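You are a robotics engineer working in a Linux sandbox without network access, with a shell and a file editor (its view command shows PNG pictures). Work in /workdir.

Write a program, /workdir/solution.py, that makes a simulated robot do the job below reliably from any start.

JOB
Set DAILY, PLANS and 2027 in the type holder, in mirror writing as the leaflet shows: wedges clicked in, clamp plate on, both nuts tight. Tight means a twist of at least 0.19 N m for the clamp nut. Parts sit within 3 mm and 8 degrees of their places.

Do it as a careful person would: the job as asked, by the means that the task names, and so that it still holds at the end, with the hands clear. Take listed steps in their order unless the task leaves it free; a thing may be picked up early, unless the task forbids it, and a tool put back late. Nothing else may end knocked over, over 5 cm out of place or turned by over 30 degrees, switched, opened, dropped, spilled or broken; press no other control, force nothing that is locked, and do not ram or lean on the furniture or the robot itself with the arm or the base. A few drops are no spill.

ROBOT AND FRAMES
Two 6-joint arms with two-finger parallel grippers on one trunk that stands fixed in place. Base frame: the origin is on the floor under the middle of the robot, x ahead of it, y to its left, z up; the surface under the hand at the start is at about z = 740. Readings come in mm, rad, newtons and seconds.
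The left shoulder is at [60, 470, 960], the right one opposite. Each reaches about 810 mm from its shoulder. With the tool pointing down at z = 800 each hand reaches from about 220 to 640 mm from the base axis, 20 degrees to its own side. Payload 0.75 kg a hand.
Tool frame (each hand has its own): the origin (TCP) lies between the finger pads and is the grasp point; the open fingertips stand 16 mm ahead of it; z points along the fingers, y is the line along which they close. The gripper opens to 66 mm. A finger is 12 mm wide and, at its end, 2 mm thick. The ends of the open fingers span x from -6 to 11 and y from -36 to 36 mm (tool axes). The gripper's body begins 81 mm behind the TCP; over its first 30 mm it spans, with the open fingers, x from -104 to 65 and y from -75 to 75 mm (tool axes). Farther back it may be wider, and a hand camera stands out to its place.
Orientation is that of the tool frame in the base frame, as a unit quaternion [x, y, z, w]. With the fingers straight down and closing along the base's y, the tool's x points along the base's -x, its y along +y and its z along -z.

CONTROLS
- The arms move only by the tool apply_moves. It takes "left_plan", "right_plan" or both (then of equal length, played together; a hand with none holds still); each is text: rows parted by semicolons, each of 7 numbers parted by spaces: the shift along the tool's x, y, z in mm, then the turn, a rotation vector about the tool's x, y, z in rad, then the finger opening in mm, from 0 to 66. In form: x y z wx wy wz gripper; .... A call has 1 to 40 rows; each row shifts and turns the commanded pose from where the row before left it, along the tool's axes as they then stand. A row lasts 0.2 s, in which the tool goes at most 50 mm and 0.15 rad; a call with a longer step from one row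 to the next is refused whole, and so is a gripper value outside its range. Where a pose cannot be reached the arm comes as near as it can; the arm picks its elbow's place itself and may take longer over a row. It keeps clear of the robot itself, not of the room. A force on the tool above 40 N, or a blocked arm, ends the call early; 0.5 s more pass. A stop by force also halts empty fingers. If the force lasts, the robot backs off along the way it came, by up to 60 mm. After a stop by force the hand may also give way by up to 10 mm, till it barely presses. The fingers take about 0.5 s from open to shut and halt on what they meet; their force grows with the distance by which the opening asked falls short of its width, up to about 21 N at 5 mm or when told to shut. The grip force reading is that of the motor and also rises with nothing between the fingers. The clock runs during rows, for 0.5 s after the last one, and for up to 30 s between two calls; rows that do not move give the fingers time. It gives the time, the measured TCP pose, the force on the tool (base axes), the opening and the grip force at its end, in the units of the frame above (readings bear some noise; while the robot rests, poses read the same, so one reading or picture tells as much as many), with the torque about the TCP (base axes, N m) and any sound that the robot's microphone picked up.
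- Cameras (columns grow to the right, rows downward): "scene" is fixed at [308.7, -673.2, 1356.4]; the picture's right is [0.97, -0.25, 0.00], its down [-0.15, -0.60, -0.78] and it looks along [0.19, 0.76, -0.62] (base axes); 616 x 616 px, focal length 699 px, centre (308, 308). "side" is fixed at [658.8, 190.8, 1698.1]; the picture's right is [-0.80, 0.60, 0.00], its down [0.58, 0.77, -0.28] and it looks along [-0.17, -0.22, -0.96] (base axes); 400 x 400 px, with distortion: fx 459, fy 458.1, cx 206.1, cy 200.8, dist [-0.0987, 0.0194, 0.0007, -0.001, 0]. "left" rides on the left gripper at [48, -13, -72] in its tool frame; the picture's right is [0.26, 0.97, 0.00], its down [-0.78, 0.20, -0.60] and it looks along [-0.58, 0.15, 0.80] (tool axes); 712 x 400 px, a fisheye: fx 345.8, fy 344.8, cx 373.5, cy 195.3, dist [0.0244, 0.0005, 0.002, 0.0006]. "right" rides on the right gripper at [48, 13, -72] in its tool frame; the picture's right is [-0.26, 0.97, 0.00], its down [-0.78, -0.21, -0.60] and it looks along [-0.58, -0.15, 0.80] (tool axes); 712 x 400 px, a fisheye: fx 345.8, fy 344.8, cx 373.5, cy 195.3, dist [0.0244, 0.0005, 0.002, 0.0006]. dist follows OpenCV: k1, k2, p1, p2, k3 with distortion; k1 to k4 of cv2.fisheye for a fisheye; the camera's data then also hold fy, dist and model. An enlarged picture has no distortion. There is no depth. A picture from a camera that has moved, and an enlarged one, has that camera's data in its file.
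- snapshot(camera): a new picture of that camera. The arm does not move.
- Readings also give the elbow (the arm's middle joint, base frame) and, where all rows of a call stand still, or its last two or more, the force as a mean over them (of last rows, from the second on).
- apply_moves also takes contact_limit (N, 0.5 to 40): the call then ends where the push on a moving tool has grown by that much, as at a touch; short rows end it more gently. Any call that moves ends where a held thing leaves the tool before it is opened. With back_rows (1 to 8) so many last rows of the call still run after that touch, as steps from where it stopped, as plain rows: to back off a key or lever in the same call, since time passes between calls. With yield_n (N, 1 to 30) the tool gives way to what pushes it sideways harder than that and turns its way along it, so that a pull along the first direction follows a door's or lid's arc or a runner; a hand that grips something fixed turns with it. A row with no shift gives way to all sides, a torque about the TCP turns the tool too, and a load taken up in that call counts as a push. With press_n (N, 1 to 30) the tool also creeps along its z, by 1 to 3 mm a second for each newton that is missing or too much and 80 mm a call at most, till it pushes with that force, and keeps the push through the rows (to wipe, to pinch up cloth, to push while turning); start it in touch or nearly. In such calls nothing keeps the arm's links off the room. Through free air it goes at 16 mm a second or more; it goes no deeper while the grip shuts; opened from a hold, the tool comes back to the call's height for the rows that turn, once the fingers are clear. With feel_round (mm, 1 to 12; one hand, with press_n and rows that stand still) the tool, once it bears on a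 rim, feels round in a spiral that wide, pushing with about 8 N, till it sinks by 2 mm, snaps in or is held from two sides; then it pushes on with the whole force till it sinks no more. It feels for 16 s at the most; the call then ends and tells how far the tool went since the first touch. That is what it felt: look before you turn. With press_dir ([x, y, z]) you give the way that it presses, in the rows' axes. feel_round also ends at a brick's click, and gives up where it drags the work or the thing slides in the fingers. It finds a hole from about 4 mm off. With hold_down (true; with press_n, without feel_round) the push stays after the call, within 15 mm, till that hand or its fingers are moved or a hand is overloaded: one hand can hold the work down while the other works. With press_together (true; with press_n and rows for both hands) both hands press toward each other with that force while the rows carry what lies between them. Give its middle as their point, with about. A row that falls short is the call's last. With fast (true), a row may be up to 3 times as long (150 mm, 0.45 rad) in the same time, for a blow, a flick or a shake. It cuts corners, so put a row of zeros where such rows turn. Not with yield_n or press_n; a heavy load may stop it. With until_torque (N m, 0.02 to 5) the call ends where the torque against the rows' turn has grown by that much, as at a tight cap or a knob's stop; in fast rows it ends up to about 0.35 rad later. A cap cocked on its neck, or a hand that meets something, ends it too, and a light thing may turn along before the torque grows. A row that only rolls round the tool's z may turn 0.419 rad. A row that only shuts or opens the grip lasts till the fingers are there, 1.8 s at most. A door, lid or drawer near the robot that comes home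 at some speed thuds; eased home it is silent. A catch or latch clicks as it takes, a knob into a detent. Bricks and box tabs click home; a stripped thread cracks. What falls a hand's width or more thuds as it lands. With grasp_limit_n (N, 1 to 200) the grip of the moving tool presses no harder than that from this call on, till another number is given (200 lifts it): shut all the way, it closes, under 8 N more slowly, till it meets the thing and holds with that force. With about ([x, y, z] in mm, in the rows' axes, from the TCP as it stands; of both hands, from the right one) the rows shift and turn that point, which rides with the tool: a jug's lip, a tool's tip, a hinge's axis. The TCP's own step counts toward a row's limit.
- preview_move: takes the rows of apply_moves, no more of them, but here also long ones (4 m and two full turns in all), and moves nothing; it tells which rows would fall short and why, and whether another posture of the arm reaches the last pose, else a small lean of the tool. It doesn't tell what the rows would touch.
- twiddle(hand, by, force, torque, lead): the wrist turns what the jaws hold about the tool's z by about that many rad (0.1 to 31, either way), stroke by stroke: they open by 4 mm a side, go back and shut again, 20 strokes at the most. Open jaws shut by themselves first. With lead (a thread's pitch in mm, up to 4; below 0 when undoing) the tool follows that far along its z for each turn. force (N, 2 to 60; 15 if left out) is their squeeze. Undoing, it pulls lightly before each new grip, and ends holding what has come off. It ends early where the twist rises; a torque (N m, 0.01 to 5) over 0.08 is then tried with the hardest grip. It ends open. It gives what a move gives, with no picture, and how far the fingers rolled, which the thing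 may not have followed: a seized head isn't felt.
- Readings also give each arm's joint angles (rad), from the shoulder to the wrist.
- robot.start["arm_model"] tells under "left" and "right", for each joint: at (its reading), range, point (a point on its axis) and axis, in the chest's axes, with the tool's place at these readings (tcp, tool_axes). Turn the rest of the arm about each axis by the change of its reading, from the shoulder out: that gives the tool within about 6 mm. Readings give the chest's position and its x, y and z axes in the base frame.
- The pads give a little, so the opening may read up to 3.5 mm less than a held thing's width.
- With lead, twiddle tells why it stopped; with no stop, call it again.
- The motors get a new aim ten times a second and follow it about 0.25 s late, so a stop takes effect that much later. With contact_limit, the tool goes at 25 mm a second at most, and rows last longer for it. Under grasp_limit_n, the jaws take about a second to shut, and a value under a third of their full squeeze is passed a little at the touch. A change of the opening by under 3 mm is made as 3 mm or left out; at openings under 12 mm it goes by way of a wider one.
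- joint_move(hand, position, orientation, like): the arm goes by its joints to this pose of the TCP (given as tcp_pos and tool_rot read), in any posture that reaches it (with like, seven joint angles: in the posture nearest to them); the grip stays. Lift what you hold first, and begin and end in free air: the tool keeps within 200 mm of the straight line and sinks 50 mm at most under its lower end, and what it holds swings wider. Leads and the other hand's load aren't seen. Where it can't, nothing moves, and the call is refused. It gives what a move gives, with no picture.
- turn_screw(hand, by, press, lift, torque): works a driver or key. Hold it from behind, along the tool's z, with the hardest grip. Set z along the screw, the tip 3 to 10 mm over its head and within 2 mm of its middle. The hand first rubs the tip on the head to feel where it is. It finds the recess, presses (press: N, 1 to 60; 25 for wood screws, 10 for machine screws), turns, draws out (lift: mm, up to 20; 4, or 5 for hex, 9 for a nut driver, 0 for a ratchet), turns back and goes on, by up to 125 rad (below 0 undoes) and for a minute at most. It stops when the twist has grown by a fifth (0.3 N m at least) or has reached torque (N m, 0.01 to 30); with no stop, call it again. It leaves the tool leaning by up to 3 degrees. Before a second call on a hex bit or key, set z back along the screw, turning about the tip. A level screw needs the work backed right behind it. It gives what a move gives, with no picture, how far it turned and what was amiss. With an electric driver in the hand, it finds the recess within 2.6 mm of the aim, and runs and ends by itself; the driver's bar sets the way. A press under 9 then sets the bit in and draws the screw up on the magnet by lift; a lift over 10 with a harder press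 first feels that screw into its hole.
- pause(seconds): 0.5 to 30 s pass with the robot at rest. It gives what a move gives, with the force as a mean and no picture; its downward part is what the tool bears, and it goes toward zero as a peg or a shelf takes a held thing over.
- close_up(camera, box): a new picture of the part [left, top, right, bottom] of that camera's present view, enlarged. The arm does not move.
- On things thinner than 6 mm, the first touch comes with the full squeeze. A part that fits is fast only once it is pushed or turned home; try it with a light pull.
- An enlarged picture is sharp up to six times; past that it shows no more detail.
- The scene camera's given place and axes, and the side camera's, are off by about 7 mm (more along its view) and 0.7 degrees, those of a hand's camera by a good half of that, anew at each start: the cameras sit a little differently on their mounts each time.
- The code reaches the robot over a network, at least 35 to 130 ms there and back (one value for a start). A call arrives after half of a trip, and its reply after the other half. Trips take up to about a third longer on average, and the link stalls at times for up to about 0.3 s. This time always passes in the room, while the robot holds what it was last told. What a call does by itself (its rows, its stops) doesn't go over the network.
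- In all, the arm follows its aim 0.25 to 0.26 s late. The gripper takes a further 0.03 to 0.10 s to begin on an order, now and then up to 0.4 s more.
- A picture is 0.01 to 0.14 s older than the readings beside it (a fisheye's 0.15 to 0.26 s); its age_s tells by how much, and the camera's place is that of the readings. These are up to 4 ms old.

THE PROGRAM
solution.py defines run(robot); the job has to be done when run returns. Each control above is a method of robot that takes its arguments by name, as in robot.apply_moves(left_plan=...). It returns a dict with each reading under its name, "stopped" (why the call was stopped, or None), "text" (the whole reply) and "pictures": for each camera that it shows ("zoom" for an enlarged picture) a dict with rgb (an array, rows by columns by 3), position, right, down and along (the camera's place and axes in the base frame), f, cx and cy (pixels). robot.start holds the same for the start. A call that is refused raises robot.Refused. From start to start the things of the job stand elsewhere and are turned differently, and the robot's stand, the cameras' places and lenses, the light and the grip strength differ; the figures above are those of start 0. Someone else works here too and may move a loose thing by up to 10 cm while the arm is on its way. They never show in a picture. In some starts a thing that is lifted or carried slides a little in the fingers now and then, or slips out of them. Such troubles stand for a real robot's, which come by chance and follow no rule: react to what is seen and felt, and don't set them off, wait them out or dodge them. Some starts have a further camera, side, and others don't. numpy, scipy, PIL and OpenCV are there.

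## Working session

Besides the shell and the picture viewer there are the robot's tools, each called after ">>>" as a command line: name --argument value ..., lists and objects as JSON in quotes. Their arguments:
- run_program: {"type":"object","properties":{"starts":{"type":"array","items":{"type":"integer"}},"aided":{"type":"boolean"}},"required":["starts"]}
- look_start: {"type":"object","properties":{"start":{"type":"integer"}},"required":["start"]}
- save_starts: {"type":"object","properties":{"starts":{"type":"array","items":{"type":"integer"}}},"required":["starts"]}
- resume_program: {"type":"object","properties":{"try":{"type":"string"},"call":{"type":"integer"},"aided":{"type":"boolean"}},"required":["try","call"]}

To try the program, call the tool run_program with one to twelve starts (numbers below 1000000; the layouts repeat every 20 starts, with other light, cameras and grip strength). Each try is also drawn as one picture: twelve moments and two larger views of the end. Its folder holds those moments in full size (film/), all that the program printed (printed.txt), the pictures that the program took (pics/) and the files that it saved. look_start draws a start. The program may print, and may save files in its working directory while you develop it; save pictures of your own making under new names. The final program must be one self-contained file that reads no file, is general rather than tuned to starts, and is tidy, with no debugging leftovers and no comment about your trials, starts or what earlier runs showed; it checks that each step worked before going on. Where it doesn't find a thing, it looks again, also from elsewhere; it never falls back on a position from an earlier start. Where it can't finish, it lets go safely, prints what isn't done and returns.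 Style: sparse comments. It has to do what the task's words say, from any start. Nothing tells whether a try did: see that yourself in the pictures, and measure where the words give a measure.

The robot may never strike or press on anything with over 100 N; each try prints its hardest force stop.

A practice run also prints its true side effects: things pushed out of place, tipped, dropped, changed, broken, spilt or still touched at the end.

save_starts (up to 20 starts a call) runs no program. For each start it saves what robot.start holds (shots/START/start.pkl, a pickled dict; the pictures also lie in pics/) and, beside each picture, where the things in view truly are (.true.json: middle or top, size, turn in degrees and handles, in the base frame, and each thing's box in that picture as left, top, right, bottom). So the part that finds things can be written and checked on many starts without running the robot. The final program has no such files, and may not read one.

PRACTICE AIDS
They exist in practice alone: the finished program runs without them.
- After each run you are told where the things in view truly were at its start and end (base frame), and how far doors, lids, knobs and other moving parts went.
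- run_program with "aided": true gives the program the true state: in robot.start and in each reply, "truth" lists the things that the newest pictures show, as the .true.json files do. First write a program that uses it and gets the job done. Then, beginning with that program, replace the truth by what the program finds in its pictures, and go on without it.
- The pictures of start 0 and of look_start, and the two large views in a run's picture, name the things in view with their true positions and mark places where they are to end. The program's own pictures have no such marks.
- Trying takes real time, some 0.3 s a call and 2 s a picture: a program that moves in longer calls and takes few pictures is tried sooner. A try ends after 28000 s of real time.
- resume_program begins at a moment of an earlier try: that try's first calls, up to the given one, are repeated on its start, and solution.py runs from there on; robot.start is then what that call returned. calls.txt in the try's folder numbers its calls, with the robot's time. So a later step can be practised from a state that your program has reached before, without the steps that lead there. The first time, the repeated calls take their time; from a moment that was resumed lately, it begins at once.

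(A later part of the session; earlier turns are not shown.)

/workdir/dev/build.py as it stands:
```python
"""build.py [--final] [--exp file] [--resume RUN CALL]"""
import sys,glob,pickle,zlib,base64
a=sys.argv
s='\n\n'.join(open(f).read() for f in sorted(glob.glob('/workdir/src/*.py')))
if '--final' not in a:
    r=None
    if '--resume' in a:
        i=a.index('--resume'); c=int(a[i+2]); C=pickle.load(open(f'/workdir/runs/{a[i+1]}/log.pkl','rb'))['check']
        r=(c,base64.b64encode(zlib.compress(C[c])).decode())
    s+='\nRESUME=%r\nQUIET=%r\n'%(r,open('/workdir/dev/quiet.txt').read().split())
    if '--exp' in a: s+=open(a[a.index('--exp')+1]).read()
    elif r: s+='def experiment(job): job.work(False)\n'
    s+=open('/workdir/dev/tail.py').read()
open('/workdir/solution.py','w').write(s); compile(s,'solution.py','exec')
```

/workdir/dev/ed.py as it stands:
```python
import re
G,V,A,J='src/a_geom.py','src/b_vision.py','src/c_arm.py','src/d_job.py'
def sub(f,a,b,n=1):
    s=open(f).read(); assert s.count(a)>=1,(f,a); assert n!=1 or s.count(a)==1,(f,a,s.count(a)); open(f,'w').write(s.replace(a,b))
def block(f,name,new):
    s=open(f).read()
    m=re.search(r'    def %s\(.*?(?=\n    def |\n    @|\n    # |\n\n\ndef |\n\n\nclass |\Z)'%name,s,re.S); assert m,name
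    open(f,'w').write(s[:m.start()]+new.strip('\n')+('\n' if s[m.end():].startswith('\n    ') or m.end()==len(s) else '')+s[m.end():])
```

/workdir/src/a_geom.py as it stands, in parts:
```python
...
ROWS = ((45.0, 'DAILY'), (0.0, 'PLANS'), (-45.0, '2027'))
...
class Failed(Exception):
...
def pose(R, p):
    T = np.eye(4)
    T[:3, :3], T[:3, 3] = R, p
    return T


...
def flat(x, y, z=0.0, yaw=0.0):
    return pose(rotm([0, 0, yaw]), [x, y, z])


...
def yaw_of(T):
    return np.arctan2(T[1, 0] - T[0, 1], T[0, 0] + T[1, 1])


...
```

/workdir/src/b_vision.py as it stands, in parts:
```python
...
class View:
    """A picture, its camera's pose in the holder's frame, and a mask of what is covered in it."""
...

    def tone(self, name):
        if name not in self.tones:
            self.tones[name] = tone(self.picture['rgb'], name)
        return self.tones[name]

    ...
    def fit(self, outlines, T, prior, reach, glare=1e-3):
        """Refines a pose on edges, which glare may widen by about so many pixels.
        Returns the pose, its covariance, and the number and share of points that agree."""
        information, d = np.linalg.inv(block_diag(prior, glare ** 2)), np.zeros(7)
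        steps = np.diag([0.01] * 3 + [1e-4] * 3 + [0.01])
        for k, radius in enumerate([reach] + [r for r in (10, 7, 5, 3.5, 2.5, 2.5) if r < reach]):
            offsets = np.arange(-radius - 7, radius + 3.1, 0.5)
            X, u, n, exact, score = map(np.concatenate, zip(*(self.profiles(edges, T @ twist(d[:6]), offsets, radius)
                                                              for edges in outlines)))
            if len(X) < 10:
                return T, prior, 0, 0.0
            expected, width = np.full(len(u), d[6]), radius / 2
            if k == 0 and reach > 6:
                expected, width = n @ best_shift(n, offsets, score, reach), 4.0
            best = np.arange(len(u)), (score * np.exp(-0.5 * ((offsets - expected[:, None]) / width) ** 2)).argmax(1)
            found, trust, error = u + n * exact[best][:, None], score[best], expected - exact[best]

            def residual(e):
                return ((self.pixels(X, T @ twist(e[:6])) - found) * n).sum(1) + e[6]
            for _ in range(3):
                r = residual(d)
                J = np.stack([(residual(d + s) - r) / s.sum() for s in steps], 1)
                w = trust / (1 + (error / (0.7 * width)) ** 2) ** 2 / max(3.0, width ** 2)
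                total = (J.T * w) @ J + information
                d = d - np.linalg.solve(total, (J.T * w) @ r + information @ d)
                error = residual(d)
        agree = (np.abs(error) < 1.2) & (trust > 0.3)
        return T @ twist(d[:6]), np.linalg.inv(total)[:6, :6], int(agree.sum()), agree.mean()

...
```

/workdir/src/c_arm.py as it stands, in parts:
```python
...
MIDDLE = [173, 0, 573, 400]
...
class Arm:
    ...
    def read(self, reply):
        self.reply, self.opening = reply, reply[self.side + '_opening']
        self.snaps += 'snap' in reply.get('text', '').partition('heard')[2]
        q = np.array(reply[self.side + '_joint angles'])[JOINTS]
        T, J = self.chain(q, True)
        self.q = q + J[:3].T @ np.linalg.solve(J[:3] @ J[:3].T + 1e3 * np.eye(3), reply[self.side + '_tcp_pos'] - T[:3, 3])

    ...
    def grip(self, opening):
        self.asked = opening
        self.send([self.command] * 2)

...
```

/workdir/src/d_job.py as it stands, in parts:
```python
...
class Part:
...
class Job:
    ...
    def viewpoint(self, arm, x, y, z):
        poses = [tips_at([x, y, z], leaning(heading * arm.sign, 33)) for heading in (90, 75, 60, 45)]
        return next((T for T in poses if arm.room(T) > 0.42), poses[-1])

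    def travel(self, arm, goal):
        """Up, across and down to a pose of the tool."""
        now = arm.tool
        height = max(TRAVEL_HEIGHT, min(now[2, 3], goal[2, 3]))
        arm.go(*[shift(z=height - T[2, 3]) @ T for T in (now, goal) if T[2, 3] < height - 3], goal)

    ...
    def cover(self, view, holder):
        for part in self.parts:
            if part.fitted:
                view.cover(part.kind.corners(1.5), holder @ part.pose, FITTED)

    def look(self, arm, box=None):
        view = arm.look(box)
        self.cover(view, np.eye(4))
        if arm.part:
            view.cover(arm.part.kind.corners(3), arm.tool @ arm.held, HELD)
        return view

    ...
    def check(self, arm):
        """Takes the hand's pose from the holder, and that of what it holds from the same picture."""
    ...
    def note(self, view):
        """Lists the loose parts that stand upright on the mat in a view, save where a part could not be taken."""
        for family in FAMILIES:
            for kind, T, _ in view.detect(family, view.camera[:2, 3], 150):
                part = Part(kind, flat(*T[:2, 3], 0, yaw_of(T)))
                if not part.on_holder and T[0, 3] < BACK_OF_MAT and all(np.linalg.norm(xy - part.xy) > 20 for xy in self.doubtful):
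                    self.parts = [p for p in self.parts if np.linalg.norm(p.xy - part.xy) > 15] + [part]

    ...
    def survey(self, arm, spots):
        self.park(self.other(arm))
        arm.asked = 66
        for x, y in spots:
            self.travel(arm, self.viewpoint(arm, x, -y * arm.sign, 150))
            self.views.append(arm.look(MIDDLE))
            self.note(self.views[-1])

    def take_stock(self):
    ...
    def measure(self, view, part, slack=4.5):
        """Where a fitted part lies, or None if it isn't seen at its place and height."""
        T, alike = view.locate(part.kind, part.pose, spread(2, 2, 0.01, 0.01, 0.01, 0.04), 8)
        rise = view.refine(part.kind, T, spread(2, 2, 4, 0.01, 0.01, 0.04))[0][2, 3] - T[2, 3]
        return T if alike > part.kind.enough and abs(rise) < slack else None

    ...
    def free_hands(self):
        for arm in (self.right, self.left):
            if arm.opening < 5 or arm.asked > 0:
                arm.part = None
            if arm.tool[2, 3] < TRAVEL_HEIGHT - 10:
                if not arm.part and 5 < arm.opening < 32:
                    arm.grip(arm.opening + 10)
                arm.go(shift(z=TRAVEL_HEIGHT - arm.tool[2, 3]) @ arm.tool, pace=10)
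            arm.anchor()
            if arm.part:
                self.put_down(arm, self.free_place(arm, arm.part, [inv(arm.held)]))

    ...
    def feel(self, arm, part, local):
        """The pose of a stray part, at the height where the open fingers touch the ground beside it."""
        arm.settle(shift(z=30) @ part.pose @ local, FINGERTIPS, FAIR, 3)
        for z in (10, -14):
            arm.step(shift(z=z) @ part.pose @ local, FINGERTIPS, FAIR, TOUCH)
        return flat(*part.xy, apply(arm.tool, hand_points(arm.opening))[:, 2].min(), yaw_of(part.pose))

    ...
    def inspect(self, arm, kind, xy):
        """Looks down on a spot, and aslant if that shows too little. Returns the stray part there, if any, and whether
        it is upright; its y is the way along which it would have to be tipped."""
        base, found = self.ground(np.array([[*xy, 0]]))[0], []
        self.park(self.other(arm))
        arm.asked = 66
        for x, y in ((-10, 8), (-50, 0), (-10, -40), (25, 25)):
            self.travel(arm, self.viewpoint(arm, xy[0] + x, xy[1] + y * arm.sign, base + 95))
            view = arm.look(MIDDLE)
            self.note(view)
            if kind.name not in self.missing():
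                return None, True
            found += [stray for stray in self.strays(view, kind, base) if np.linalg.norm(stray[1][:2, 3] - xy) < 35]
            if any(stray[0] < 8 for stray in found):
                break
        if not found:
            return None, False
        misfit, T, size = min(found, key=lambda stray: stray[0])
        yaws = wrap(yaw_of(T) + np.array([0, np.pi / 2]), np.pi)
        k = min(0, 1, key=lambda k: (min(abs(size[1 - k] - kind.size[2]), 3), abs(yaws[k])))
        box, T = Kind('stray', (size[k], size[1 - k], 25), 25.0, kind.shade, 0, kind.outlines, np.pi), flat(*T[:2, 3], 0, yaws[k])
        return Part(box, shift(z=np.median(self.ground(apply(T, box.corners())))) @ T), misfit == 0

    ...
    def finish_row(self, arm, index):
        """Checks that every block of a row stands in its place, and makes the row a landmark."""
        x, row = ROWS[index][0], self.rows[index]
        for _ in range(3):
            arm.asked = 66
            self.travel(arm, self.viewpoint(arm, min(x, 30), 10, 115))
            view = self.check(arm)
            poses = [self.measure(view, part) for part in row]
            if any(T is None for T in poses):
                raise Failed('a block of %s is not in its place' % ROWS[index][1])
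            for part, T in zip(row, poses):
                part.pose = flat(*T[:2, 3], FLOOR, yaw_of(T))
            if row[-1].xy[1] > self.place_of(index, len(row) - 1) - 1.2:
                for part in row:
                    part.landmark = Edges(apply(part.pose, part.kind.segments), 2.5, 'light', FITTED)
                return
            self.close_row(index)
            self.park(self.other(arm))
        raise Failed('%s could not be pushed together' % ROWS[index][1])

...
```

View /workdir/runs/033_start2017/film.png

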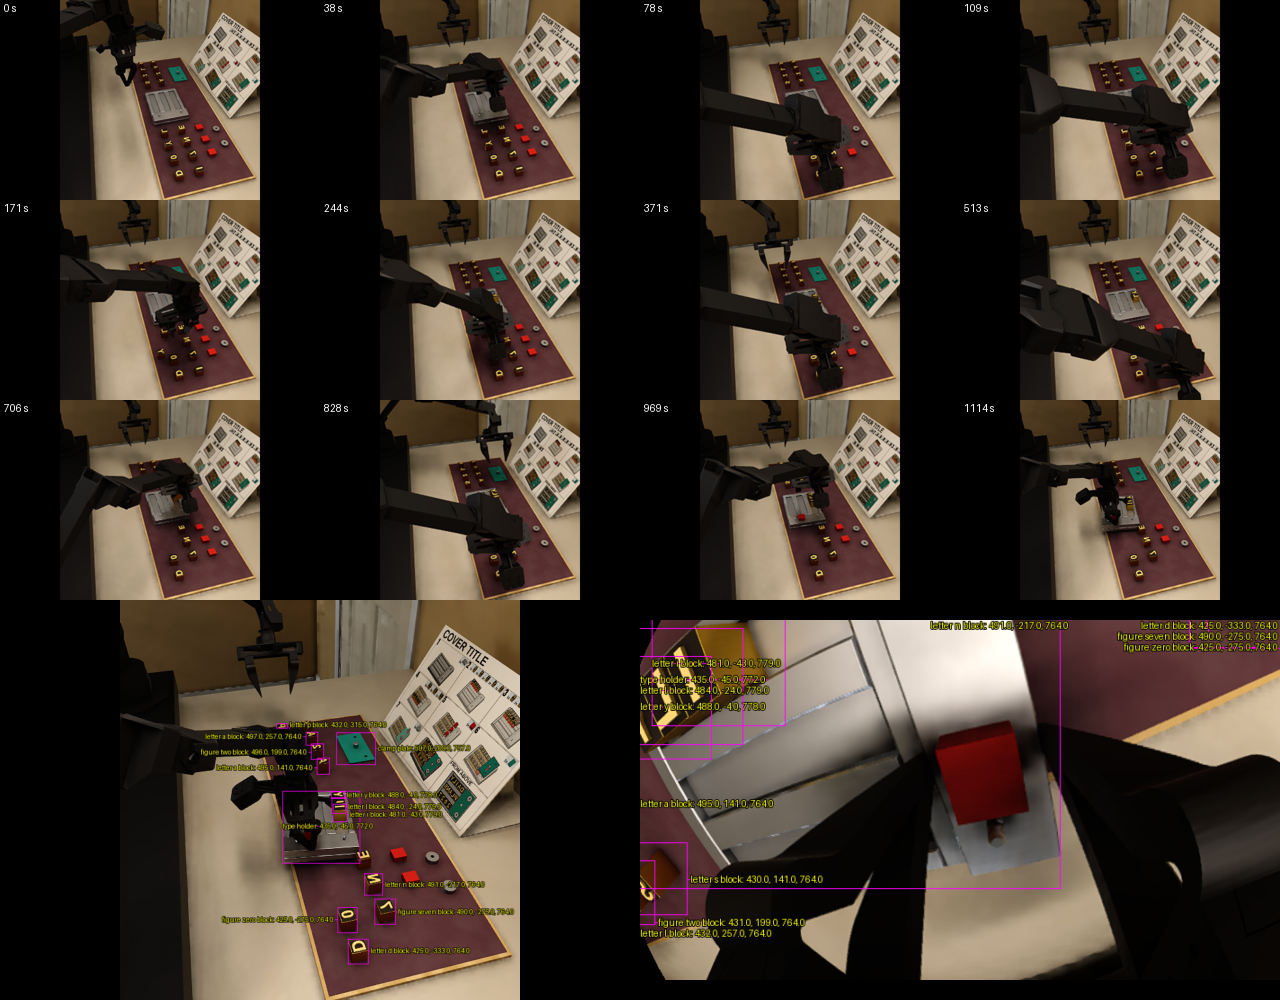

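```bash
cd /workdir && cat > /tmp/ed5.py <<'E'
exec(open('dev/ed.py').read())
sub(V,"""    def tone(self, name):
        if name not in self.tones:""","""    def copy(self):
        view = View(self.picture, self.camera)
        view.covered = self.covered
        return view

    def tone(self, name):
        if name not in self.tones:""")
sub(J,"""            self.views.append(arm.look(MIDDLE))
            self.note(self.views[-1])
""","""            self.views.append(arm.look(MIDDLE))
            self.note(self.views[-1].copy())
""")
sub(J,"""        for part in self.parts:
            if part.kind.shade in (kind.shade, 'red'):
""","""        view = view.copy()
        for part in self.parts:
            if part.kind.shade in (kind.shade, 'red'):
""")
sub(J,"""                if not arm.part and 5 < arm.opening < 32:
                    arm.grip(arm.opening + 10)
""","""                if not arm.part and arm.asked == 0 and arm.opening > 5:
                    arm.grip(min(arm.opening + 10, 66))
""")
sub(J,"""        for z in (10, -14):
""","""        for z in (10, -2 if part.pose[2, 3] else -14):
""")
sub(J,"""        misfit, T, size = min(found, key=lambda stray: stray[0])
""","""        misfit, T, size = min(found, key=lambda stray: stray[0])
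        if kind.name in ('nut', 'plate'):
            return Part(kind, flat(*T[:3, 3], yaw_of(T))), True
""")
sub(J,"""        for _ in range(3):
            arm.asked = 66
            self.travel(arm, self.viewpoint(arm, min(x, 30), 10, 115))
            view = self.check(arm)
            poses = [self.measure(view, part) for part in row]
            if any(T is None for T in poses):
                raise Failed('a block of %s is not in its place' % ROWS[index][1])
""","""        for dx, y in ((0, 10), (-25, 25), (0, -5), (-25, 10)):
            arm.asked = 66
            self.travel(arm, self.viewpoint(arm, min(x, 30) + dx, y, 115))
            view = self.check(arm)
            poses = [self.measure(view, part) for part in row]
            if any(T is None for T in poses):
                continue
""")
sub(J,"""raise Failed('%s could not be pushed together' % ROWS[index][1])""","""raise Failed('the blocks of %s are not all in their places' % ROWS[index][1])""")
E
python3 /tmp/ed5.py; for s in 2016 2017 2022 2025 2014 2018 2019 2020 2024; do echo -n "$s: "; grep -E "DROP|PRINT (REC|Trouble [^i]|LOST)|== (stand_up|relocate|pick)" runs/033_start$s/log.txt | sed -E 's/ +/ /g; s/^ ?[0-9]+ //; s/== //; s/relocate.*/reloc/; s/pick (right|left) stray/P/; s/pick.*//; s/DROP (\w+) .*\[(.*)\]/\n   DROP \1 (\2)/; s/PRINT //; s/stand_up.*/SU/' | tr '\n' ' ' | sed -E 's/ +/ /g' | cut -c1-420; echo; done
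```

```text
2016:  RECOVERED 7 DROP S (-21.1 92.9 77.5) SU reloc P P reloc P P P RECOVERED S reloc DROP 2 (-51.4 178.6 73.8) SU reloc P P RECOVERED 2 RECOVERED wedge 

2017:  RECOVERED Y Trouble Y is not where it was RECOVERED Y reloc DROP L ( 37.2 -18.6 80.2) SU reloc P RECOVERED L DROP I ( 17.8 -278.4 76.2) SU P RECOVERED I DROP wedge (-21.3 -71.8 75.5) SU reloc P Trouble no grip on stray Trouble stopped in row 9 (right hand): the force on the tool passed its limit at 40 N (the readings are from after the stop); the commanded pose is now the measured one SU reloc P Trouble no grip on s

2022:  DROP 7 (-44.8 60.2 73.5) SU reloc P RECOVERED 7 DROP S (-10.2 91.5 75.3) RECOVERED S reloc DROP 2 (-15.0 104.7 77.2) RECOVERED 2 DROP wedge ( 53.9 -72.6 79.5) SU reloc P RECOVERED wedge 

2025:  RECOVERED 7 DROP S ( 1.0 71.3 74.0) SU reloc P P RECOVERED S DROP 2 (-48.4 129.0 73.2) SU reloc P P RECOVERED 2 DROP wedge ( 64.5 -129.9 76.4) SU reloc P RECOVERED wedge 

2014:  DROP wedge ( 45.4 -156.0 79.6) RECOVERED wedge DROP plate (27.2 0.1 78.2) SU reloc P Trouble no grip on stray SU reloc P Trouble no grip on stray SU reloc P Trouble no grip on stray LOST plate DROP nut (-41.9 -70.6 78.0) Trouble nut not found Trouble nut not found Trouble nut not found LOST nut DROP nut ( 119.4 -144.5 74.8) RECOVERED nut Trouble nut is not in the hand as it was taken RECOVERED nut Trouble nut is not

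2018:  DROP wedge ( 19.4 -73.3 79.5) SU reloc P reloc P P RECOVERED wedge DROP plate (77.3 98.3 77.0) SU Trouble plate not found SU Trouble plate not found SU Trouble plate not found LOST plate RECOVERED nut Trouble nut is not in the hand as it was taken RECOVERED nut Trouble nut is not in the hand as it was taken RECOVERED nut Trouble nut is not in the hand as it was taken LOST nut DROP nut ( 48.5 -98.5 74.4) RECOVERED nu

2019:  RECOVERED wedge RECOVERED plate DROP nut (-22.3 -87.1 76.7) RECOVERED nut DROP nut ( 45.2 -68.1 76.1) SU reloc P RECOVERED nut 

2020:  RECOVERED wedge DROP plate (31.0 -0.4 78.1) SU reloc P Trouble no grip on stray SU reloc P Trouble no grip on stray SU reloc P Trouble no grip on stray LOST plate DROP nut ( -4.1 -98.4 77.3) RECOVERED nut Trouble nut is not in the hand as it was taken RECOVERED nut Trouble nut is not in the hand as it was taken RECOVERED nut Trouble nut is not in the hand as it was taken LOST nut DROP nut ( 49.1 -96.7 75.5) RECOVERE

2024:  RECOVERED wedge DROP plate (42.3 20.8 79.7) SU reloc P Trouble no grip on stray SU reloc P Trouble no grip on stray SU reloc P Trouble no grip on stray LOST plate DROP nut ( 71.2 -160.3 77.6) RECOVERED nut Trouble nut is not in the hand as it was taken RECOVERED nut Trouble nut is not in the hand as it was taken RECOVERED nut Trouble nut is not in the hand as it was taken LOST nut DROP nut ( 52.3 -117.7 74.9) RECOVE
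```

```bash
cd /workdir && python3 dev/build.py && mkdir -p dev/src_034 && cp src/*.py dev/src_034/
```

```text
(no output)
```

>>> run_program --starts '[1012,1013,1014,1015,1016,1017,1018,1019,1020,1021,1022,1023]'

```text
start 1012: the program ran to its end; ended at 1555 s after 878 calls; force stops 0; side effects: none; picture: runs/034_start1012/film.png
truly, at the start (base frame, mm): type holder middle [480.0, -11.0, 769.0], turned -89.0 degrees; letter y block middle [437.0, -220.0, 764.0], turned -89.0 degrees; letter l block middle [432.0, 254.0, 764.0], turned -89.0 degrees; letter i block middle [503.0, -335.0, 764.0], turned -89.0 degrees; letter a block middle [498.0, 139.0, 764.0], turned -89.0 degrees; letter d block middle [438.0, -336.0, 764.0], turned -89.0 degrees; letter s block middle [433.0, 138.0, 764.0], turned -89.0 degrees; letter n block middle [502.0, -219.0, 764.0], turned -89.0 degrees; letter a block middle [497.0, 255.0, 764.0], turned -89.0 degrees; letter l block middle [436.0, -162.0, 764.0], turned -89.0 degrees; letter p block middle [431.0, 312.0, 764.0], turned -89.0 degrees; figure seven block middle [502.0, -277.0, 764.0], turned -89.0 degrees; figure two block middle [498.0, 197.0, 764.0], turned -89.0 degrees; figure zero block middle [437.0, -278.0, 764.0], turned -89.0 degrees; figure two block middle [433.0, 196.0, 764.0], turned -89.0 degrees; clamp plate middle [598.0, 210.0, 757.0], turned 1.0 degrees
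truly, at the end (base frame, mm): type holder middle [478.0, -11.0, 769.0], turned -90.0 degrees; letter y block middle [523.0, 59.0, 776.0], turned -90.0 degrees; letter l block middle [478.0, -1.0, 776.0], turned -90.0 degrees; letter i block middle [523.0, 19.0, 776.0], turned -90.0 degrees; letter a block middle [523.0, -1.0, 776.0], turned -90.0 degrees; letter d block middle [523.0, -21.0, 776.0], turned -90.0 degrees; letter s block middle [478.0, 59.0, 776.0], turned -90.0 degrees; letter n block middle [478.0, 39.0, 776.0], turned -90.0 degrees; letter a block middle [478.0, 19.0, 776.0], turned -90.0 degrees; letter l block middle [523.0, 39.0, 776.0], turned -90.0 degrees; letter p block middle [478.0, -21.0, 776.0], turned -90.0 degrees; figure seven block middle [433.0, 56.0, 776.0], turned -90.0 degrees; figure two block middle [433.0, -18.0, 776.0], turned -90.0 degrees; figure zero block middle [433.0, 6.0, 776.0], turned -90.0 degrees; figure two block middle [433.0, 31.0, 776.0], turned -90.0 degrees; clamp plate middle [479.0, -68.0, 785.0], turned -90.0 degrees
Trouble: stopped in row 7 (left hand): the held thing left the tool; the commanded pose is now the measured one
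calls 878 real 3238 cpu 55

start 1013: the program ran to its end; ended at 1392 s after 781 calls; force stops 0; side effects: none; picture: runs/034_start1013/film.png
truly, at the start (base frame, mm): type holder middle [475.0, -5.0, 769.0], turned -89.0 degrees; letter y block middle [433.0, -214.0, 764.0], turned -89.0 degrees; letter l block middle [427.0, 260.0, 764.0], turned -89.0 degrees; letter i block middle [499.0, -329.0, 764.0], turned -89.0 degrees; letter a block middle [494.0, 145.0, 764.0], turned -89.0 degrees; letter d block middle [434.0, -330.0, 764.0], turned -89.0 degrees; letter s block middle [429.0, 144.0, 764.0], turned -89.0 degrees; letter n block middle [498.0, -213.0, 764.0], turned -89.0 degrees; letter a block middle [492.0, 261.0, 764.0], turned -89.0 degrees; letter l block middle [432.0, -156.0, 764.0], turned -89.0 degrees; letter p block middle [426.0, 318.0, 764.0], turned -89.0 degrees; figure seven block middle [499.0, -271.0, 764.0], turned -89.0 degrees; figure two block middle [493.0, 203.0, 764.0], turned -89.0 degrees; figure zero block middle [434.0, -272.0, 764.0], turned -89.0 degrees; figure two block middle [428.0, 202.0, 764.0], turned -89.0 degrees; clamp plate middle [594.0, 216.0, 757.0], turned 1.0 degrees
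truly, at the end (base frame, mm): type holder middle [475.0, -4.0, 769.0], turned -90.0 degrees; letter y block middle [519.0, 67.0, 776.0], turned -90.0 degrees; letter l block middle [475.0, 7.0, 776.0], turned -90.0 degrees; letter i block middle [519.0, 27.0, 776.0], turned -90.0 degrees; letter a block middle [520.0, 7.0, 776.0], turned -90.0 degrees; letter d block middle [520.0, -13.0, 776.0], turned -90.0 degrees; letter s block middle [474.0, 66.0, 776.0], turned -90.0 degrees; letter n block middle [474.0, 46.0, 776.0], turned -90.0 degrees; letter a block middle [474.0, 26.0, 776.0], turned -90.0 degrees; letter l block middle [520.0, 47.0, 776.0], turned -90.0 degrees; letter p block middle [475.0, -13.0, 776.0], turned -89.0 degrees; figure seven block middle [429.0, 63.0, 776.0], turned -90.0 degrees; figure two block middle [430.0, -11.0, 776.0], turned -90.0 degrees; figure zero block middle [430.0, 14.0, 776.0], turned -90.0 degrees; figure two block middle [429.0, 39.0, 776.0], turned -90.0 degrees; clamp plate middle [474.0, -60.0, 785.0], turned -90.0 degrees
calls 781 real 2934 cpu 48

start 1014: the program ran to its end; ended at 1460 s after 865 calls; force stops 0; side effects: none; picture: runs/034_start1014/film.png
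truly, at the start (base frame, mm): type holder middle [481.0, -13.0, 769.0], turned -89.0 degrees; letter y block middle [441.0, -222.0, 764.0], turned -89.0 degrees; letter l block middle [430.0, 252.0, 764.0], turned -89.0 degrees; letter i block middle [509.0, -336.0, 764.0], turned -89.0 degrees; letter a block middle [498.0, 138.0, 764.0], turned -89.0 degrees; letter d block middle [444.0, -338.0, 764.0], turned -89.0 degrees; letter s block middle [433.0, 136.0, 764.0], turned -89.0 degrees; letter n block middle [506.0, -220.0, 764.0], turned -89.0 degrees; letter a block middle [495.0, 254.0, 764.0], turned -89.0 degrees; letter l block middle [440.0, -164.0, 764.0], turned -89.0 degrees; letter p block middle [429.0, 310.0, 764.0], turned -89.0 degrees; figure seven block middle [508.0, -278.0, 764.0], turned -89.0 degrees; figure two block middle [496.0, 196.0, 764.0], turned -89.0 degrees; figure zero block middle [443.0, -280.0, 764.0], turned -89.0 degrees; figure two block middle [431.0, 194.0, 764.0], turned -89.0 degrees; clamp plate middle [597.0, 210.0, 757.0], turned 1.0 degrees
truly, at the end (base frame, mm): type holder middle [478.0, -13.0, 769.0], turned -90.0 degrees; letter y block middle [523.0, 57.0, 776.0], turned -90.0 degrees; letter l block middle [479.0, -3.0, 776.0], turned -90.0 degrees; letter i block middle [523.0, 17.0, 776.0], turned -90.0 degrees; letter a block middle [523.0, -3.0, 776.0], turned -90.0 degrees; letter d block middle [523.0, -23.0, 776.0], turned -90.0 degrees; letter s block middle [479.0, 57.0, 776.0], turned -90.0 degrees; letter n block middle [479.0, 37.0, 776.0], turned -90.0 degrees; letter a block middle [478.0, 17.0, 776.0], turned -90.0 degrees; letter l block middle [523.0, 37.0, 776.0], turned -90.0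 degrees; letter p block middle [478.0, -23.0, 776.0], turned -90.0 degrees; figure seven block middle [434.0, 55.0, 776.0], turned -90.0 degrees; figure two block middle [433.0, 30.0, 776.0], turned -90.0 degrees; figure zero block middle [433.0, 5.0, 776.0], turned -90.0 degrees; figure two block middle [433.0, -20.0, 776.0], turned -90.0 degrees; clamp plate middle [478.0, -70.0, 785.0], turned -90.0 degrees
Trouble: Y came out of its channel
Trouble: D is not where it was
calls 865 real 3057 cpu 62

start 1015: the program ran to its end; ended at 1416 s after 824 calls; force stops 0; side effects: none; picture: runs/034_start1015/film.png
truly, at the start (base frame, mm): type holder middle [485.0, 0.0, 769.0], turned -90.0 degrees; letter y block middle [440.0, -208.0, 764.0], turned -90.0 degrees; letter l block middle [440.0, 266.0, 764.0], turned -90.0 degrees; letter i block middle [505.0, -324.0, 764.0], turned -90.0 degrees; letter a block middle [505.0, 150.0, 764.0], turned -90.0 degrees; letter d block middle [440.0, -324.0, 764.0], turned -90.0 degrees; letter s block middle [440.0, 150.0, 764.0], turned -90.0 degrees; letter n block middle [505.0, -208.0, 764.0], turned -90.0 degrees; letter a block middle [505.0, 266.0, 764.0], turned -90.0 degrees; letter l block middle [440.0, -150.0, 764.0], turned -90.0 degrees; letter p block middle [440.0, 324.0, 764.0], turned -90.0 degrees; figure seven block middle [505.0, -266.0, 764.0], turned -90.0 degrees; figure two block middle [505.0, 208.0, 764.0], turned -90.0 degrees; figure zero block middle [440.0, -266.0, 764.0], turned -90.0 degrees; figure two block middle [440.0, 208.0, 764.0], turned -90.0 degrees; clamp plate middle [606.0, 220.0, 757.0], turned 0.0 degrees
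truly, at the end (base frame, mm): type holder middle [481.0, 0.0, 769.0], turned -91.0 degrees; letter y block middle [528.0, 69.0, 776.0], turned -91.0 degrees; letter l block middle [481.0, 11.0, 776.0], turned -91.0 degrees; letter i block middle [527.0, 29.0, 776.0], turned -91.0 degrees; letter a block middle [526.0, 9.0, 776.0], turned -91.0 degrees; letter d block middle [526.0, -10.0, 776.0], turned -91.0 degrees; letter s block middle [483.0, 70.0, 776.0], turned -91.0 degrees; letter n block middle [482.0, 50.0, 776.0], turned -91.0 degrees; letter a block middle [482.0, 31.0, 776.0], turned -91.0 degrees; letter l block middle [528.0, 49.0, 776.0], turned -91.0 degrees; letter p block middle [481.0, -9.0, 776.0], turned -91.0 degrees; figure seven block middle [438.0, 69.0, 776.0], turned -91.0 degrees; figure two block middle [436.0, -6.0, 776.0], turned -91.0 degrees; figure zero block middle [437.0, 19.0, 776.0], turned -91.0 degrees; figure two block middle [437.0, 44.0, 776.0], turned -91.0 degrees; clamp plate middle [479.0, -56.0, 785.0], turned -91.0 degrees
calls 824 real 2934 cpu 50

start 1016: the program ran to its end; ended at 1599 s after 930 calls; force stops 0; side effects: none; picture: runs/034_start1016/film.png
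truly, at the start (base frame, mm): type holder middle [485.0, 0.0, 769.0], turned -90.0 degrees; letter y block middle [440.0, -208.0, 764.0], turned -90.0 degrees; letter l block middle [440.0, 266.0, 764.0], turned -90.0 degrees; letter i block middle [505.0, -324.0, 764.0], turned -90.0 degrees; letter a block middle [505.0, 150.0, 764.0], turned -90.0 degrees; letter d block middle [440.0, -324.0, 764.0], turned -90.0 degrees; letter s block middle [440.0, 150.0, 764.0], turned -90.0 degrees; letter n block middle [505.0, -208.0, 764.0], turned -90.0 degrees; letter a block middle [505.0, 266.0, 764.0], turned -90.0 degrees; letter l block middle [440.0, -150.0, 764.0], turned -90.0 degrees; letter p block middle [440.0, 324.0, 764.0], turned -90.0 degrees; figure seven block middle [505.0, -266.0, 764.0], turned -90.0 degrees; figure two block middle [505.0, 208.0, 764.0], turned -90.0 degrees; figure zero block middle [440.0, -266.0, 764.0], turned -90.0 degrees; figure two block middle [440.0, 208.0, 764.0], turned -90.0 degrees; clamp plate middle [606.0, 220.0, 757.0], turned 0.0 degrees
truly, at the end (base frame, mm): type holder middle [483.0, 0.0, 769.0], turned -91.0 degrees; letter y block middle [529.0, 70.0, 776.0], turned -91.0 degrees; letter l block middle [483.0, 11.0, 776.0], turned -91.0 degrees; letter i block middle [528.0, 30.0, 776.0], turned -91.0 degrees; letter a block middle [528.0, 10.0, 776.0], turned -91.0 degrees; letter d block middle [528.0, -10.0, 776.0], turned -91.0 degrees; letter s block middle [484.0, 70.0, 776.0], turned -91.0 degrees; letter n block middle [484.0, 50.0, 776.0], turned -91.0 degrees; letter a block middle [484.0, 30.0, 776.0], turned -91.0 degrees; letter l block middle [529.0, 50.0, 776.0], turned -91.0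 degrees; letter p block middle [483.0, -9.0, 776.0], turned -91.0 degrees; figure seven block middle [439.0, 68.0, 776.0], turned -91.0 degrees; figure two block middle [438.0, 44.0, 776.0], turned -91.0 degrees; figure zero block middle [439.0, 19.0, 776.0], turned -91.0 degrees; figure two block middle [438.0, -6.0, 776.0], turned -91.0 degrees; clamp plate middle [483.0, -57.0, 785.0], turned -91.0 degrees
Trouble: stopped in row 6 (right hand): the held thing left the tool; the commanded pose is now the measured one
Trouble: stopped in row 5 (right hand): the held thing left the tool; the commanded pose is now the measured one
Trouble: stopped in row 5 (right hand): the held thing left the tool; the commanded pose is now the measured one
Trouble: stopped in row 7 (left hand): the held thing left the tool; the commanded pose is now the measured one
calls 930 real 3171 cpu 71

start 1017: the program ran to its end; ended at 1607 s after 926 calls; force stops 0; side effects: none; picture: runs/034_start1017/film.png
truly, at the start (base frame, mm): type holder middle [473.0, -9.0, 769.0], turned -91.0 degrees; letter y block middle [426.0, -217.0, 764.0], turned -91.0 degrees; letter l block middle [431.0, 257.0, 764.0], turned -91.0 degrees; letter i block middle [489.0, -333.0, 764.0], turned -91.0 degrees; letter a block middle [495.0, 141.0, 764.0], turned -91.0 degrees; letter d block middle [424.0, -333.0, 764.0], turned -91.0 degrees; letter s block middle [430.0, 141.0, 764.0], turned -91.0 degrees; letter n block middle [491.0, -217.0, 764.0], turned -91.0 degrees; letter a block middle [496.0, 257.0, 764.0], turned -91.0 degrees; letter l block middle [427.0, -159.0, 764.0], turned -91.0 degrees; letter p block middle [432.0, 315.0, 764.0], turned -91.0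 degrees; figure seven block middle [490.0, -275.0, 764.0], turned -91.0 degrees; figure two block middle [496.0, 199.0, 764.0], turned -91.0 degrees; figure zero block middle [425.0, -275.0, 764.0], turned -91.0 degrees; figure two block middle [431.0, 199.0, 764.0], turned -91.0 degrees; clamp plate middle [597.0, 209.0, 757.0], turned -1.0 degrees
truly, at the end (base frame, mm): type holder middle [471.0, -8.0, 769.0], turned -91.0 degrees; letter y block middle [518.0, 61.0, 776.0], turned -91.0 degrees; letter l block middle [471.0, 2.0, 776.0], turned -91.0 degrees; letter i block middle [517.0, 21.0, 776.0], turned -91.0 degrees; letter a block middle [516.0, 1.0, 776.0], turned -91.0 degrees; letter d block middle [516.0, -19.0, 776.0], turned -91.0 degrees; letter s block middle [473.0, 62.0, 776.0], turned -91.0 degrees; letter n block middle [473.0, 42.0, 776.0], turned -91.0 degrees; letter a block middle [471.0, 22.0, 776.0], turned -91.0 degrees; letter l block middle [518.0, 41.0, 776.0], turned -91.0 degrees; letter p block middle [471.0, -18.0, 776.0], turned -91.0 degrees; figure seven block middle [428.0, 61.0, 776.0], turned -91.0 degrees; figure two block middle [427.0, 36.0, 776.0], turned -91.0 degrees; figure zero block middle [427.0, 11.0, 776.0], turned -91.0 degrees; figure two block middle [426.0, -14.0, 776.0], turned -91.0 degrees; clamp plate middle [470.0, -65.0, 785.0], turned -91.0 degrees
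Trouble: stopped in row 6 (left hand): the held thing left the tool; the commanded pose is now the measured one
Trouble: stopped in row 5 (right hand): the held thing left the tool; the commanded pose is now the measured one
Trouble: wedge did not go into its channel
Trouble: stopped in row 7 (left hand): the held thing left the tool; the commanded pose is now the measured one
calls 926 real 3167 cpu 70

start 1018: the program ran to its end; ended at 1408 s after 802 calls; force stops 0; side effects: none; picture: runs/034_start1018/film.png
truly, at the start (base frame, mm): type holder middle [477.0, -13.0, 769.0], turned -92.0 degrees; letter y block middle [426.0, -219.0, 764.0], turned -92.0 degrees; letter l block middle [441.0, 255.0, 764.0], turned -92.0 degrees; letter i block middle [487.0, -337.0, 764.0], turned -92.0 degrees; letter a block middle [502.0, 137.0, 764.0], turned -92.0 degrees; letter d block middle [422.0, -335.0, 764.0], turned -92.0 degrees; letter s block middle [437.0, 139.0, 764.0], turned -92.0 degrees; letter n block middle [491.0, -221.0, 764.0], turned -92.0 degrees; letter a block middle [506.0, 253.0, 764.0], turned -92.0 degrees; letter l block middle [427.0, -161.0, 764.0], turned -92.0 degrees; letter p block middle [443.0, 313.0, 764.0], turned -92.0 degrees; figure seven block middle [489.0, -279.0, 764.0], turned -92.0 degrees; figure two block middle [504.0, 195.0, 764.0], turned -92.0 degrees; figure zero block middle [424.0, -277.0, 764.0], turned -92.0 degrees; figure two block middle [439.0, 197.0, 764.0], turned -92.0 degrees; clamp plate middle [606.0, 203.0, 757.0], turned -2.0 degrees
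truly, at the end (base frame, mm): type holder middle [475.0, -13.0, 769.0], turned -93.0 degrees; letter y block middle [524.0, 55.0, 776.0], turned -93.0 degrees; letter l block middle [476.0, -2.0, 776.0], turned -93.0 degrees; letter i block middle [522.0, 16.0, 776.0], turned -93.0 degrees; letter a block middle [521.0, -4.0, 776.0], turned -93.0 degrees; letter d block middle [520.0, -24.0, 776.0], turned -93.0 degrees; letter s block middle [479.0, 57.0, 776.0], turned -93.0 degrees; letter n block middle [477.0, 38.0, 776.0], turned -93.0 degrees; letter a block middle [477.0, 18.0, 776.0], turned -93.0 degrees; letter l block middle [523.0, 35.0, 776.0], turned -93.0 degrees; letter p block middle [475.0, -22.0, 776.0], turned -93.0 degrees; figure seven block middle [434.0, 57.0, 776.0], turned -92.0 degrees; figure two block middle [432.0, 32.0, 776.0], turned -92.0 degrees; figure zero block middle [431.0, 7.0, 776.0], turned -92.0 degrees; figure two block middle [430.0, -18.0, 776.0], turned -93.0 degrees; clamp plate middle [473.0, -69.0, 785.0], turned -93.0 degrees
calls 802 real 2883 cpu 49

start 1019: the program ran to its end; ended at 1391 s after 806 calls; force stops 0; side effects: none; picture: runs/034_start1019/film.png
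truly, at the start (base frame, mm): type holder middle [473.0, -2.0, 769.0], turned -90.0 degrees; letter y block middle [429.0, -211.0, 764.0], turned -90.0 degrees; letter l block middle [427.0, 263.0, 764.0], turned -90.0 degrees; letter i block middle [494.0, -326.0, 764.0], turned -90.0 degrees; letter a block middle [492.0, 148.0, 764.0], turned -90.0 degrees; letter d block middle [429.0, -327.0, 764.0], turned -90.0 degrees; letter s block middle [427.0, 147.0, 764.0], turned -90.0 degrees; letter n block middle [494.0, -210.0, 764.0], turned -90.0 degrees; letter a block middle [492.0, 264.0, 764.0], turned -90.0 degrees; letter l block middle [428.0, -153.0, 764.0], turned -90.0 degrees; letter p block middle [426.0, 321.0, 764.0], turned -90.0 degrees; figure seven block middle [494.0, -268.0, 764.0], turned -90.0 degrees; figure two block middle [492.0, 206.0, 764.0], turned -90.0 degrees; figure zero block middle [429.0, -269.0, 764.0], turned -90.0 degrees; figure two block middle [427.0, 205.0, 764.0], turned -90.0 degrees; clamp plate middle [593.0, 218.0, 757.0], turned 0.0 degrees
truly, at the end (base frame, mm): type holder middle [471.0, -1.0, 769.0], turned -90.0 degrees; letter y block middle [517.0, 69.0, 776.0], turned -90.0 degrees; letter l block middle [471.0, 9.0, 776.0], turned -90.0 degrees; letter i block middle [517.0, 29.0, 776.0], turned -90.0 degrees; letter a block middle [517.0, 9.0, 776.0], turned -90.0 degrees; letter d block middle [517.0, -11.0, 776.0], turned -90.0 degrees; letter s block middle [472.0, 69.0, 776.0], turned -90.0 degrees; letter n block middle [472.0, 49.0, 776.0], turned -90.0 degrees; letter a block middle [471.0, 29.0, 776.0], turned -90.0 degrees; letter l block middle [517.0, 49.0, 776.0], turned -90.0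 degrees; letter p block middle [471.0, -11.0, 776.0], turned -90.0 degrees; figure seven block middle [427.0, 67.0, 776.0], turned -90.0 degrees; figure two block middle [427.0, 42.0, 776.0], turned -90.0 degrees; figure zero block middle [426.0, 17.0, 776.0], turned -90.0 degrees; figure two block middle [426.0, -8.0, 776.0], turned -90.0 degrees; clamp plate middle [471.0, -57.0, 785.0], turned -90.0 degrees
calls 806 real 2948 cpu 47

start 1020: the program ran to its end; ended at 1463 s after 867 calls; force stops 0; side effects: none; picture: runs/034_start1020/film.png
truly, at the start (base frame, mm): type holder middle [485.0, 0.0, 769.0], turned -90.0 degrees; letter y block middle [440.0, -208.0, 764.0], turned -90.0 degrees; letter l block middle [440.0, 266.0, 764.0], turned -90.0 degrees; letter i block middle [505.0, -324.0, 764.0], turned -90.0 degrees; letter a block middle [505.0, 150.0, 764.0], turned -90.0 degrees; letter d block middle [440.0, -324.0, 764.0], turned -90.0 degrees; letter s block middle [440.0, 150.0, 764.0], turned -90.0 degrees; letter n block middle [505.0, -208.0, 764.0], turned -90.0 degrees; letter a block middle [505.0, 266.0, 764.0], turned -90.0 degrees; letter l block middle [440.0, -150.0, 764.0], turned -90.0 degrees; letter p block middle [440.0, 324.0, 764.0], turned -90.0 degrees; figure seven block middle [505.0, -266.0, 764.0], turned -90.0 degrees; figure two block middle [505.0, 208.0, 764.0], turned -90.0 degrees; figure zero block middle [440.0, -266.0, 764.0], turned -90.0 degrees; figure two block middle [440.0, 208.0, 764.0], turned -90.0 degrees; clamp plate middle [606.0, 220.0, 757.0], turned 0.0 degrees
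truly, at the end (base frame, mm): type holder middle [483.0, 1.0, 769.0], turned -91.0 degrees; letter y block middle [529.0, 70.0, 776.0], turned -91.0 degrees; letter l block middle [483.0, 11.0, 776.0], turned -91.0 degrees; letter i block middle [528.0, 30.0, 776.0], turned -91.0 degrees; letter a block middle [528.0, 10.0, 776.0], turned -91.0 degrees; letter d block middle [528.0, -10.0, 776.0], turned -91.0 degrees; letter s block middle [484.0, 71.0, 776.0], turned -91.0 degrees; letter n block middle [484.0, 51.0, 776.0], turned -91.0 degrees; letter a block middle [483.0, 31.0, 776.0], turned -91.0 degrees; letter l block middle [529.0, 50.0, 776.0], turned -91.0 degrees; letter p block middle [483.0, -9.0, 776.0], turned -91.0 degrees; figure seven block middle [439.0, 69.0, 776.0], turned -91.0 degrees; figure two block middle [438.0, 44.0, 776.0], turned -91.0 degrees; figure zero block middle [439.0, 19.0, 776.0], turned -91.0 degrees; figure two block middle [438.0, -6.0, 776.0], turned -91.0 degrees; clamp plate middle [483.0, -56.0, 785.0], turned -91.0 degrees
Trouble: stopped in row 12 (left hand): the held thing left the tool; the commanded pose is now the measured one
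calls 867 real 2977 cpu 56

start 1021: the program ran to its end; ended at 1567 s after 925 calls; force stops 0; side effects: none; picture: runs/034_start1021/film.png
truly, at the start (base frame, mm): type holder middle [485.0, 0.0, 769.0], turned -90.0 degrees; letter y block middle [440.0, -208.0, 764.0], turned -90.0 degrees; letter l block middle [440.0, 266.0, 764.0], turned -90.0 degrees; letter i block middle [505.0, -324.0, 764.0], turned -90.0 degrees; letter a block middle [505.0, 150.0, 764.0], turned -90.0 degrees; letter d block middle [440.0, -324.0, 764.0], turned -90.0 degrees; letter s block middle [440.0, 150.0, 764.0], turned -90.0 degrees; letter n block middle [505.0, -208.0, 764.0], turned -90.0 degrees; letter a block middle [505.0, 266.0, 764.0], turned -90.0 degrees; letter l block middle [440.0, -150.0, 764.0], turned -90.0 degrees; letter p block middle [440.0, 324.0, 764.0], turned -90.0 degrees; figure seven block middle [505.0, -266.0, 764.0], turned -90.0 degrees; figure two block middle [505.0, 208.0, 764.0], turned -90.0 degrees; figure zero block middle [440.0, -266.0, 764.0], turned -90.0 degrees; figure two block middle [440.0, 208.0, 764.0], turned -90.0 degrees; clamp plate middle [606.0, 220.0, 757.0], turned 0.0 degrees
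truly, at the end (base frame, mm): type holder middle [482.0, 0.0, 769.0], turned -92.0 degrees; letter y block middle [529.0, 69.0, 776.0], turned -92.0 degrees; letter l block middle [483.0, 11.0, 776.0], turned -92.0 degrees; letter i block middle [528.0, 29.0, 776.0], turned -92.0 degrees; letter a block middle [527.0, 9.0, 776.0], turned -92.0 degrees; letter d block middle [527.0, -11.0, 776.0], turned -92.0 degrees; letter s block middle [484.0, 70.0, 776.0], turned -92.0 degrees; letter n block middle [484.0, 50.0, 776.0], turned -92.0 degrees; letter a block middle [483.0, 31.0, 776.0], turned -92.0 degrees; letter l block middle [529.0, 49.0, 776.0], turned -92.0 degrees; letter p block middle [482.0, -9.0, 776.0], turned -92.0 degrees; figure seven block middle [439.0, 69.0, 776.0], turned -91.0 degrees; figure two block middle [437.0, -6.0, 776.0], turned -91.0 degrees; figure zero block middle [438.0, 19.0, 776.0], turned -91.0 degrees; figure two block middle [438.0, 44.0, 776.0], turned -91.0 degrees; clamp plate middle [480.0, -56.0, 785.0], turned -91.0 degrees
Trouble: L came out of its channel
Trouble: stopped in row 5 (left hand): the held thing left the tool; the commanded pose is now the measured one
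calls 925 real 3089 cpu 63

start 1022: the program ran to its end; ended at 1717 s after 986 calls; force stops 0; side effects: none; picture: runs/034_start1022/film.png
truly, at the start (base frame, mm): type holder middle [477.0, 6.0, 769.0], turned -91.0 degrees; letter y block middle [428.0, -201.0, 764.0], turned -91.0 degrees; letter l block middle [437.0, 273.0, 764.0], turned -91.0 degrees; letter i block middle [491.0, -319.0, 764.0], turned -91.0 degrees; letter a block middle [500.0, 155.0, 764.0], turned -91.0 degrees; letter d block middle [426.0, -317.0, 764.0], turned -91.0 degrees; letter s block middle [435.0, 157.0, 764.0], turned -91.0 degrees; letter n block middle [493.0, -203.0, 764.0], turned -91.0 degrees; letter a block middle [502.0, 271.0, 764.0], turned -91.0 degrees; letter l block middle [429.0, -143.0, 764.0], turned -91.0 degrees; letter p block middle [438.0, 331.0, 764.0], turned -91.0 degrees; figure seven block middle [492.0, -261.0, 764.0], turned -91.0 degrees; figure two block middle [501.0, 213.0, 764.0], turned -91.0 degrees; figure zero block middle [427.0, -259.0, 764.0], turned -91.0 degrees; figure two block middle [436.0, 215.0, 764.0], turned -91.0 degrees; clamp plate middle [602.0, 223.0, 757.0], turned -1.0 degrees
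truly, at the end (base frame, mm): type holder middle [476.0, 6.0, 769.0], turned -91.0 degrees; letter y block middle [523.0, 75.0, 776.0], turned -91.0 degrees; letter l block middle [476.0, 16.0, 776.0], turned -91.0 degrees; letter i block middle [522.0, 35.0, 776.0], turned -91.0 degrees; letter a block middle [521.0, 15.0, 776.0], turned -91.0 degrees; letter d block middle [521.0, -5.0, 776.0], turned -91.0 degrees; letter s block middle [478.0, 76.0, 776.0], turned -91.0 degrees; letter n block middle [477.0, 56.0, 776.0], turned -91.0 degrees; letter a block middle [477.0, 36.0, 776.0], turned -91.0 degrees; letter l block middle [522.0, 55.0, 776.0], turned -91.0 degrees; letter p block middle [476.0, -4.0, 776.0], turned -91.0 degrees; figure seven block middle [432.0, 75.0, 776.0], turned -91.0 degrees; figure two block middle [432.0, 50.0, 776.0], turned -91.0 degrees; figure zero block middle [432.0, 25.0, 776.0], turned -91.0 degrees; figure two block middle [431.0, 0.0, 776.0], turned -91.0 degrees; clamp plate middle [474.0, -50.0, 785.0], turned -91.0 degrees
Trouble: stopped in row 3 (right hand): the held thing left the tool; the commanded pose is now the measured one
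calls 986 real 3311 cpu 84

start 1023: the program ran to its end; ended at 1382 s after 833 calls; force stops 0; side effects: none; picture: runs/034_start1023/film.png
truly, at the start (base frame, mm): type holder middle [485.0, 0.0, 769.0], turned -90.0 degrees; letter y block middle [440.0, -208.0, 764.0], turned -90.0 degrees; letter l block middle [440.0, 266.0, 764.0], turned -90.0 degrees; letter i block middle [505.0, -324.0, 764.0], turned -90.0 degrees; letter a block middle [505.0, 150.0, 764.0], turned -90.0 degrees; letter d block middle [440.0, -324.0, 764.0], turned -90.0 degrees; letter s block middle [440.0, 150.0, 764.0], turned -90.0 degrees; letter n block middle [505.0, -208.0, 764.0], turned -90.0 degrees; letter a block middle [505.0, 266.0, 764.0], turned -90.0 degrees; letter l block middle [440.0, -150.0, 764.0], turned -90.0 degrees; letter p block middle [440.0, 324.0, 764.0], turned -90.0 degrees; figure seven block middle [505.0, -266.0, 764.0], turned -90.0 degrees; figure two block middle [505.0, 208.0, 764.0], turned -90.0 degrees; figure zero block middle [440.0, -266.0, 764.0], turned -90.0 degrees; figure two block middle [440.0, 208.0, 764.0], turned -90.0 degrees; clamp plate middle [606.0, 220.0, 757.0], turned 0.0 degrees
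truly, at the end (base frame, mm): type holder middle [482.0, 2.0, 769.0], turned -91.0 degrees; letter y block middle [529.0, 71.0, 776.0], turned -91.0 degrees; letter l block middle [483.0, 12.0, 776.0], turned -91.0 degrees; letter i block middle [528.0, 31.0, 776.0], turned -91.0 degrees; letter a block middle [527.0, 12.0, 776.0], turned -91.0 degrees; letter d block middle [527.0, -8.0, 776.0], turned -91.0 degrees; letter s block middle [483.0, 72.0, 776.0], turned -91.0 degrees; letter n block middle [484.0, 52.0, 776.0], turned -91.0 degrees; letter a block middle [483.0, 32.0, 776.0], turned -91.0 degrees; letter l block middle [528.0, 51.0, 776.0], turned -91.0 degrees; letter p block middle [482.0, -7.0, 776.0], turned -91.0 degrees; figure seven block middle [439.0, 71.0, 776.0], turned -91.0 degrees; figure two block middle [438.0, 46.0, 776.0], turned -91.0 degrees; figure zero block middle [438.0, 21.0, 776.0], turned -91.0 degrees; figure two block middle [437.0, -4.0, 776.0], turned -91.0 degrees; clamp plate middle [481.0, -54.0, 785.0], turned -91.0 degrees
calls 833 real 2827 cpu 51
```

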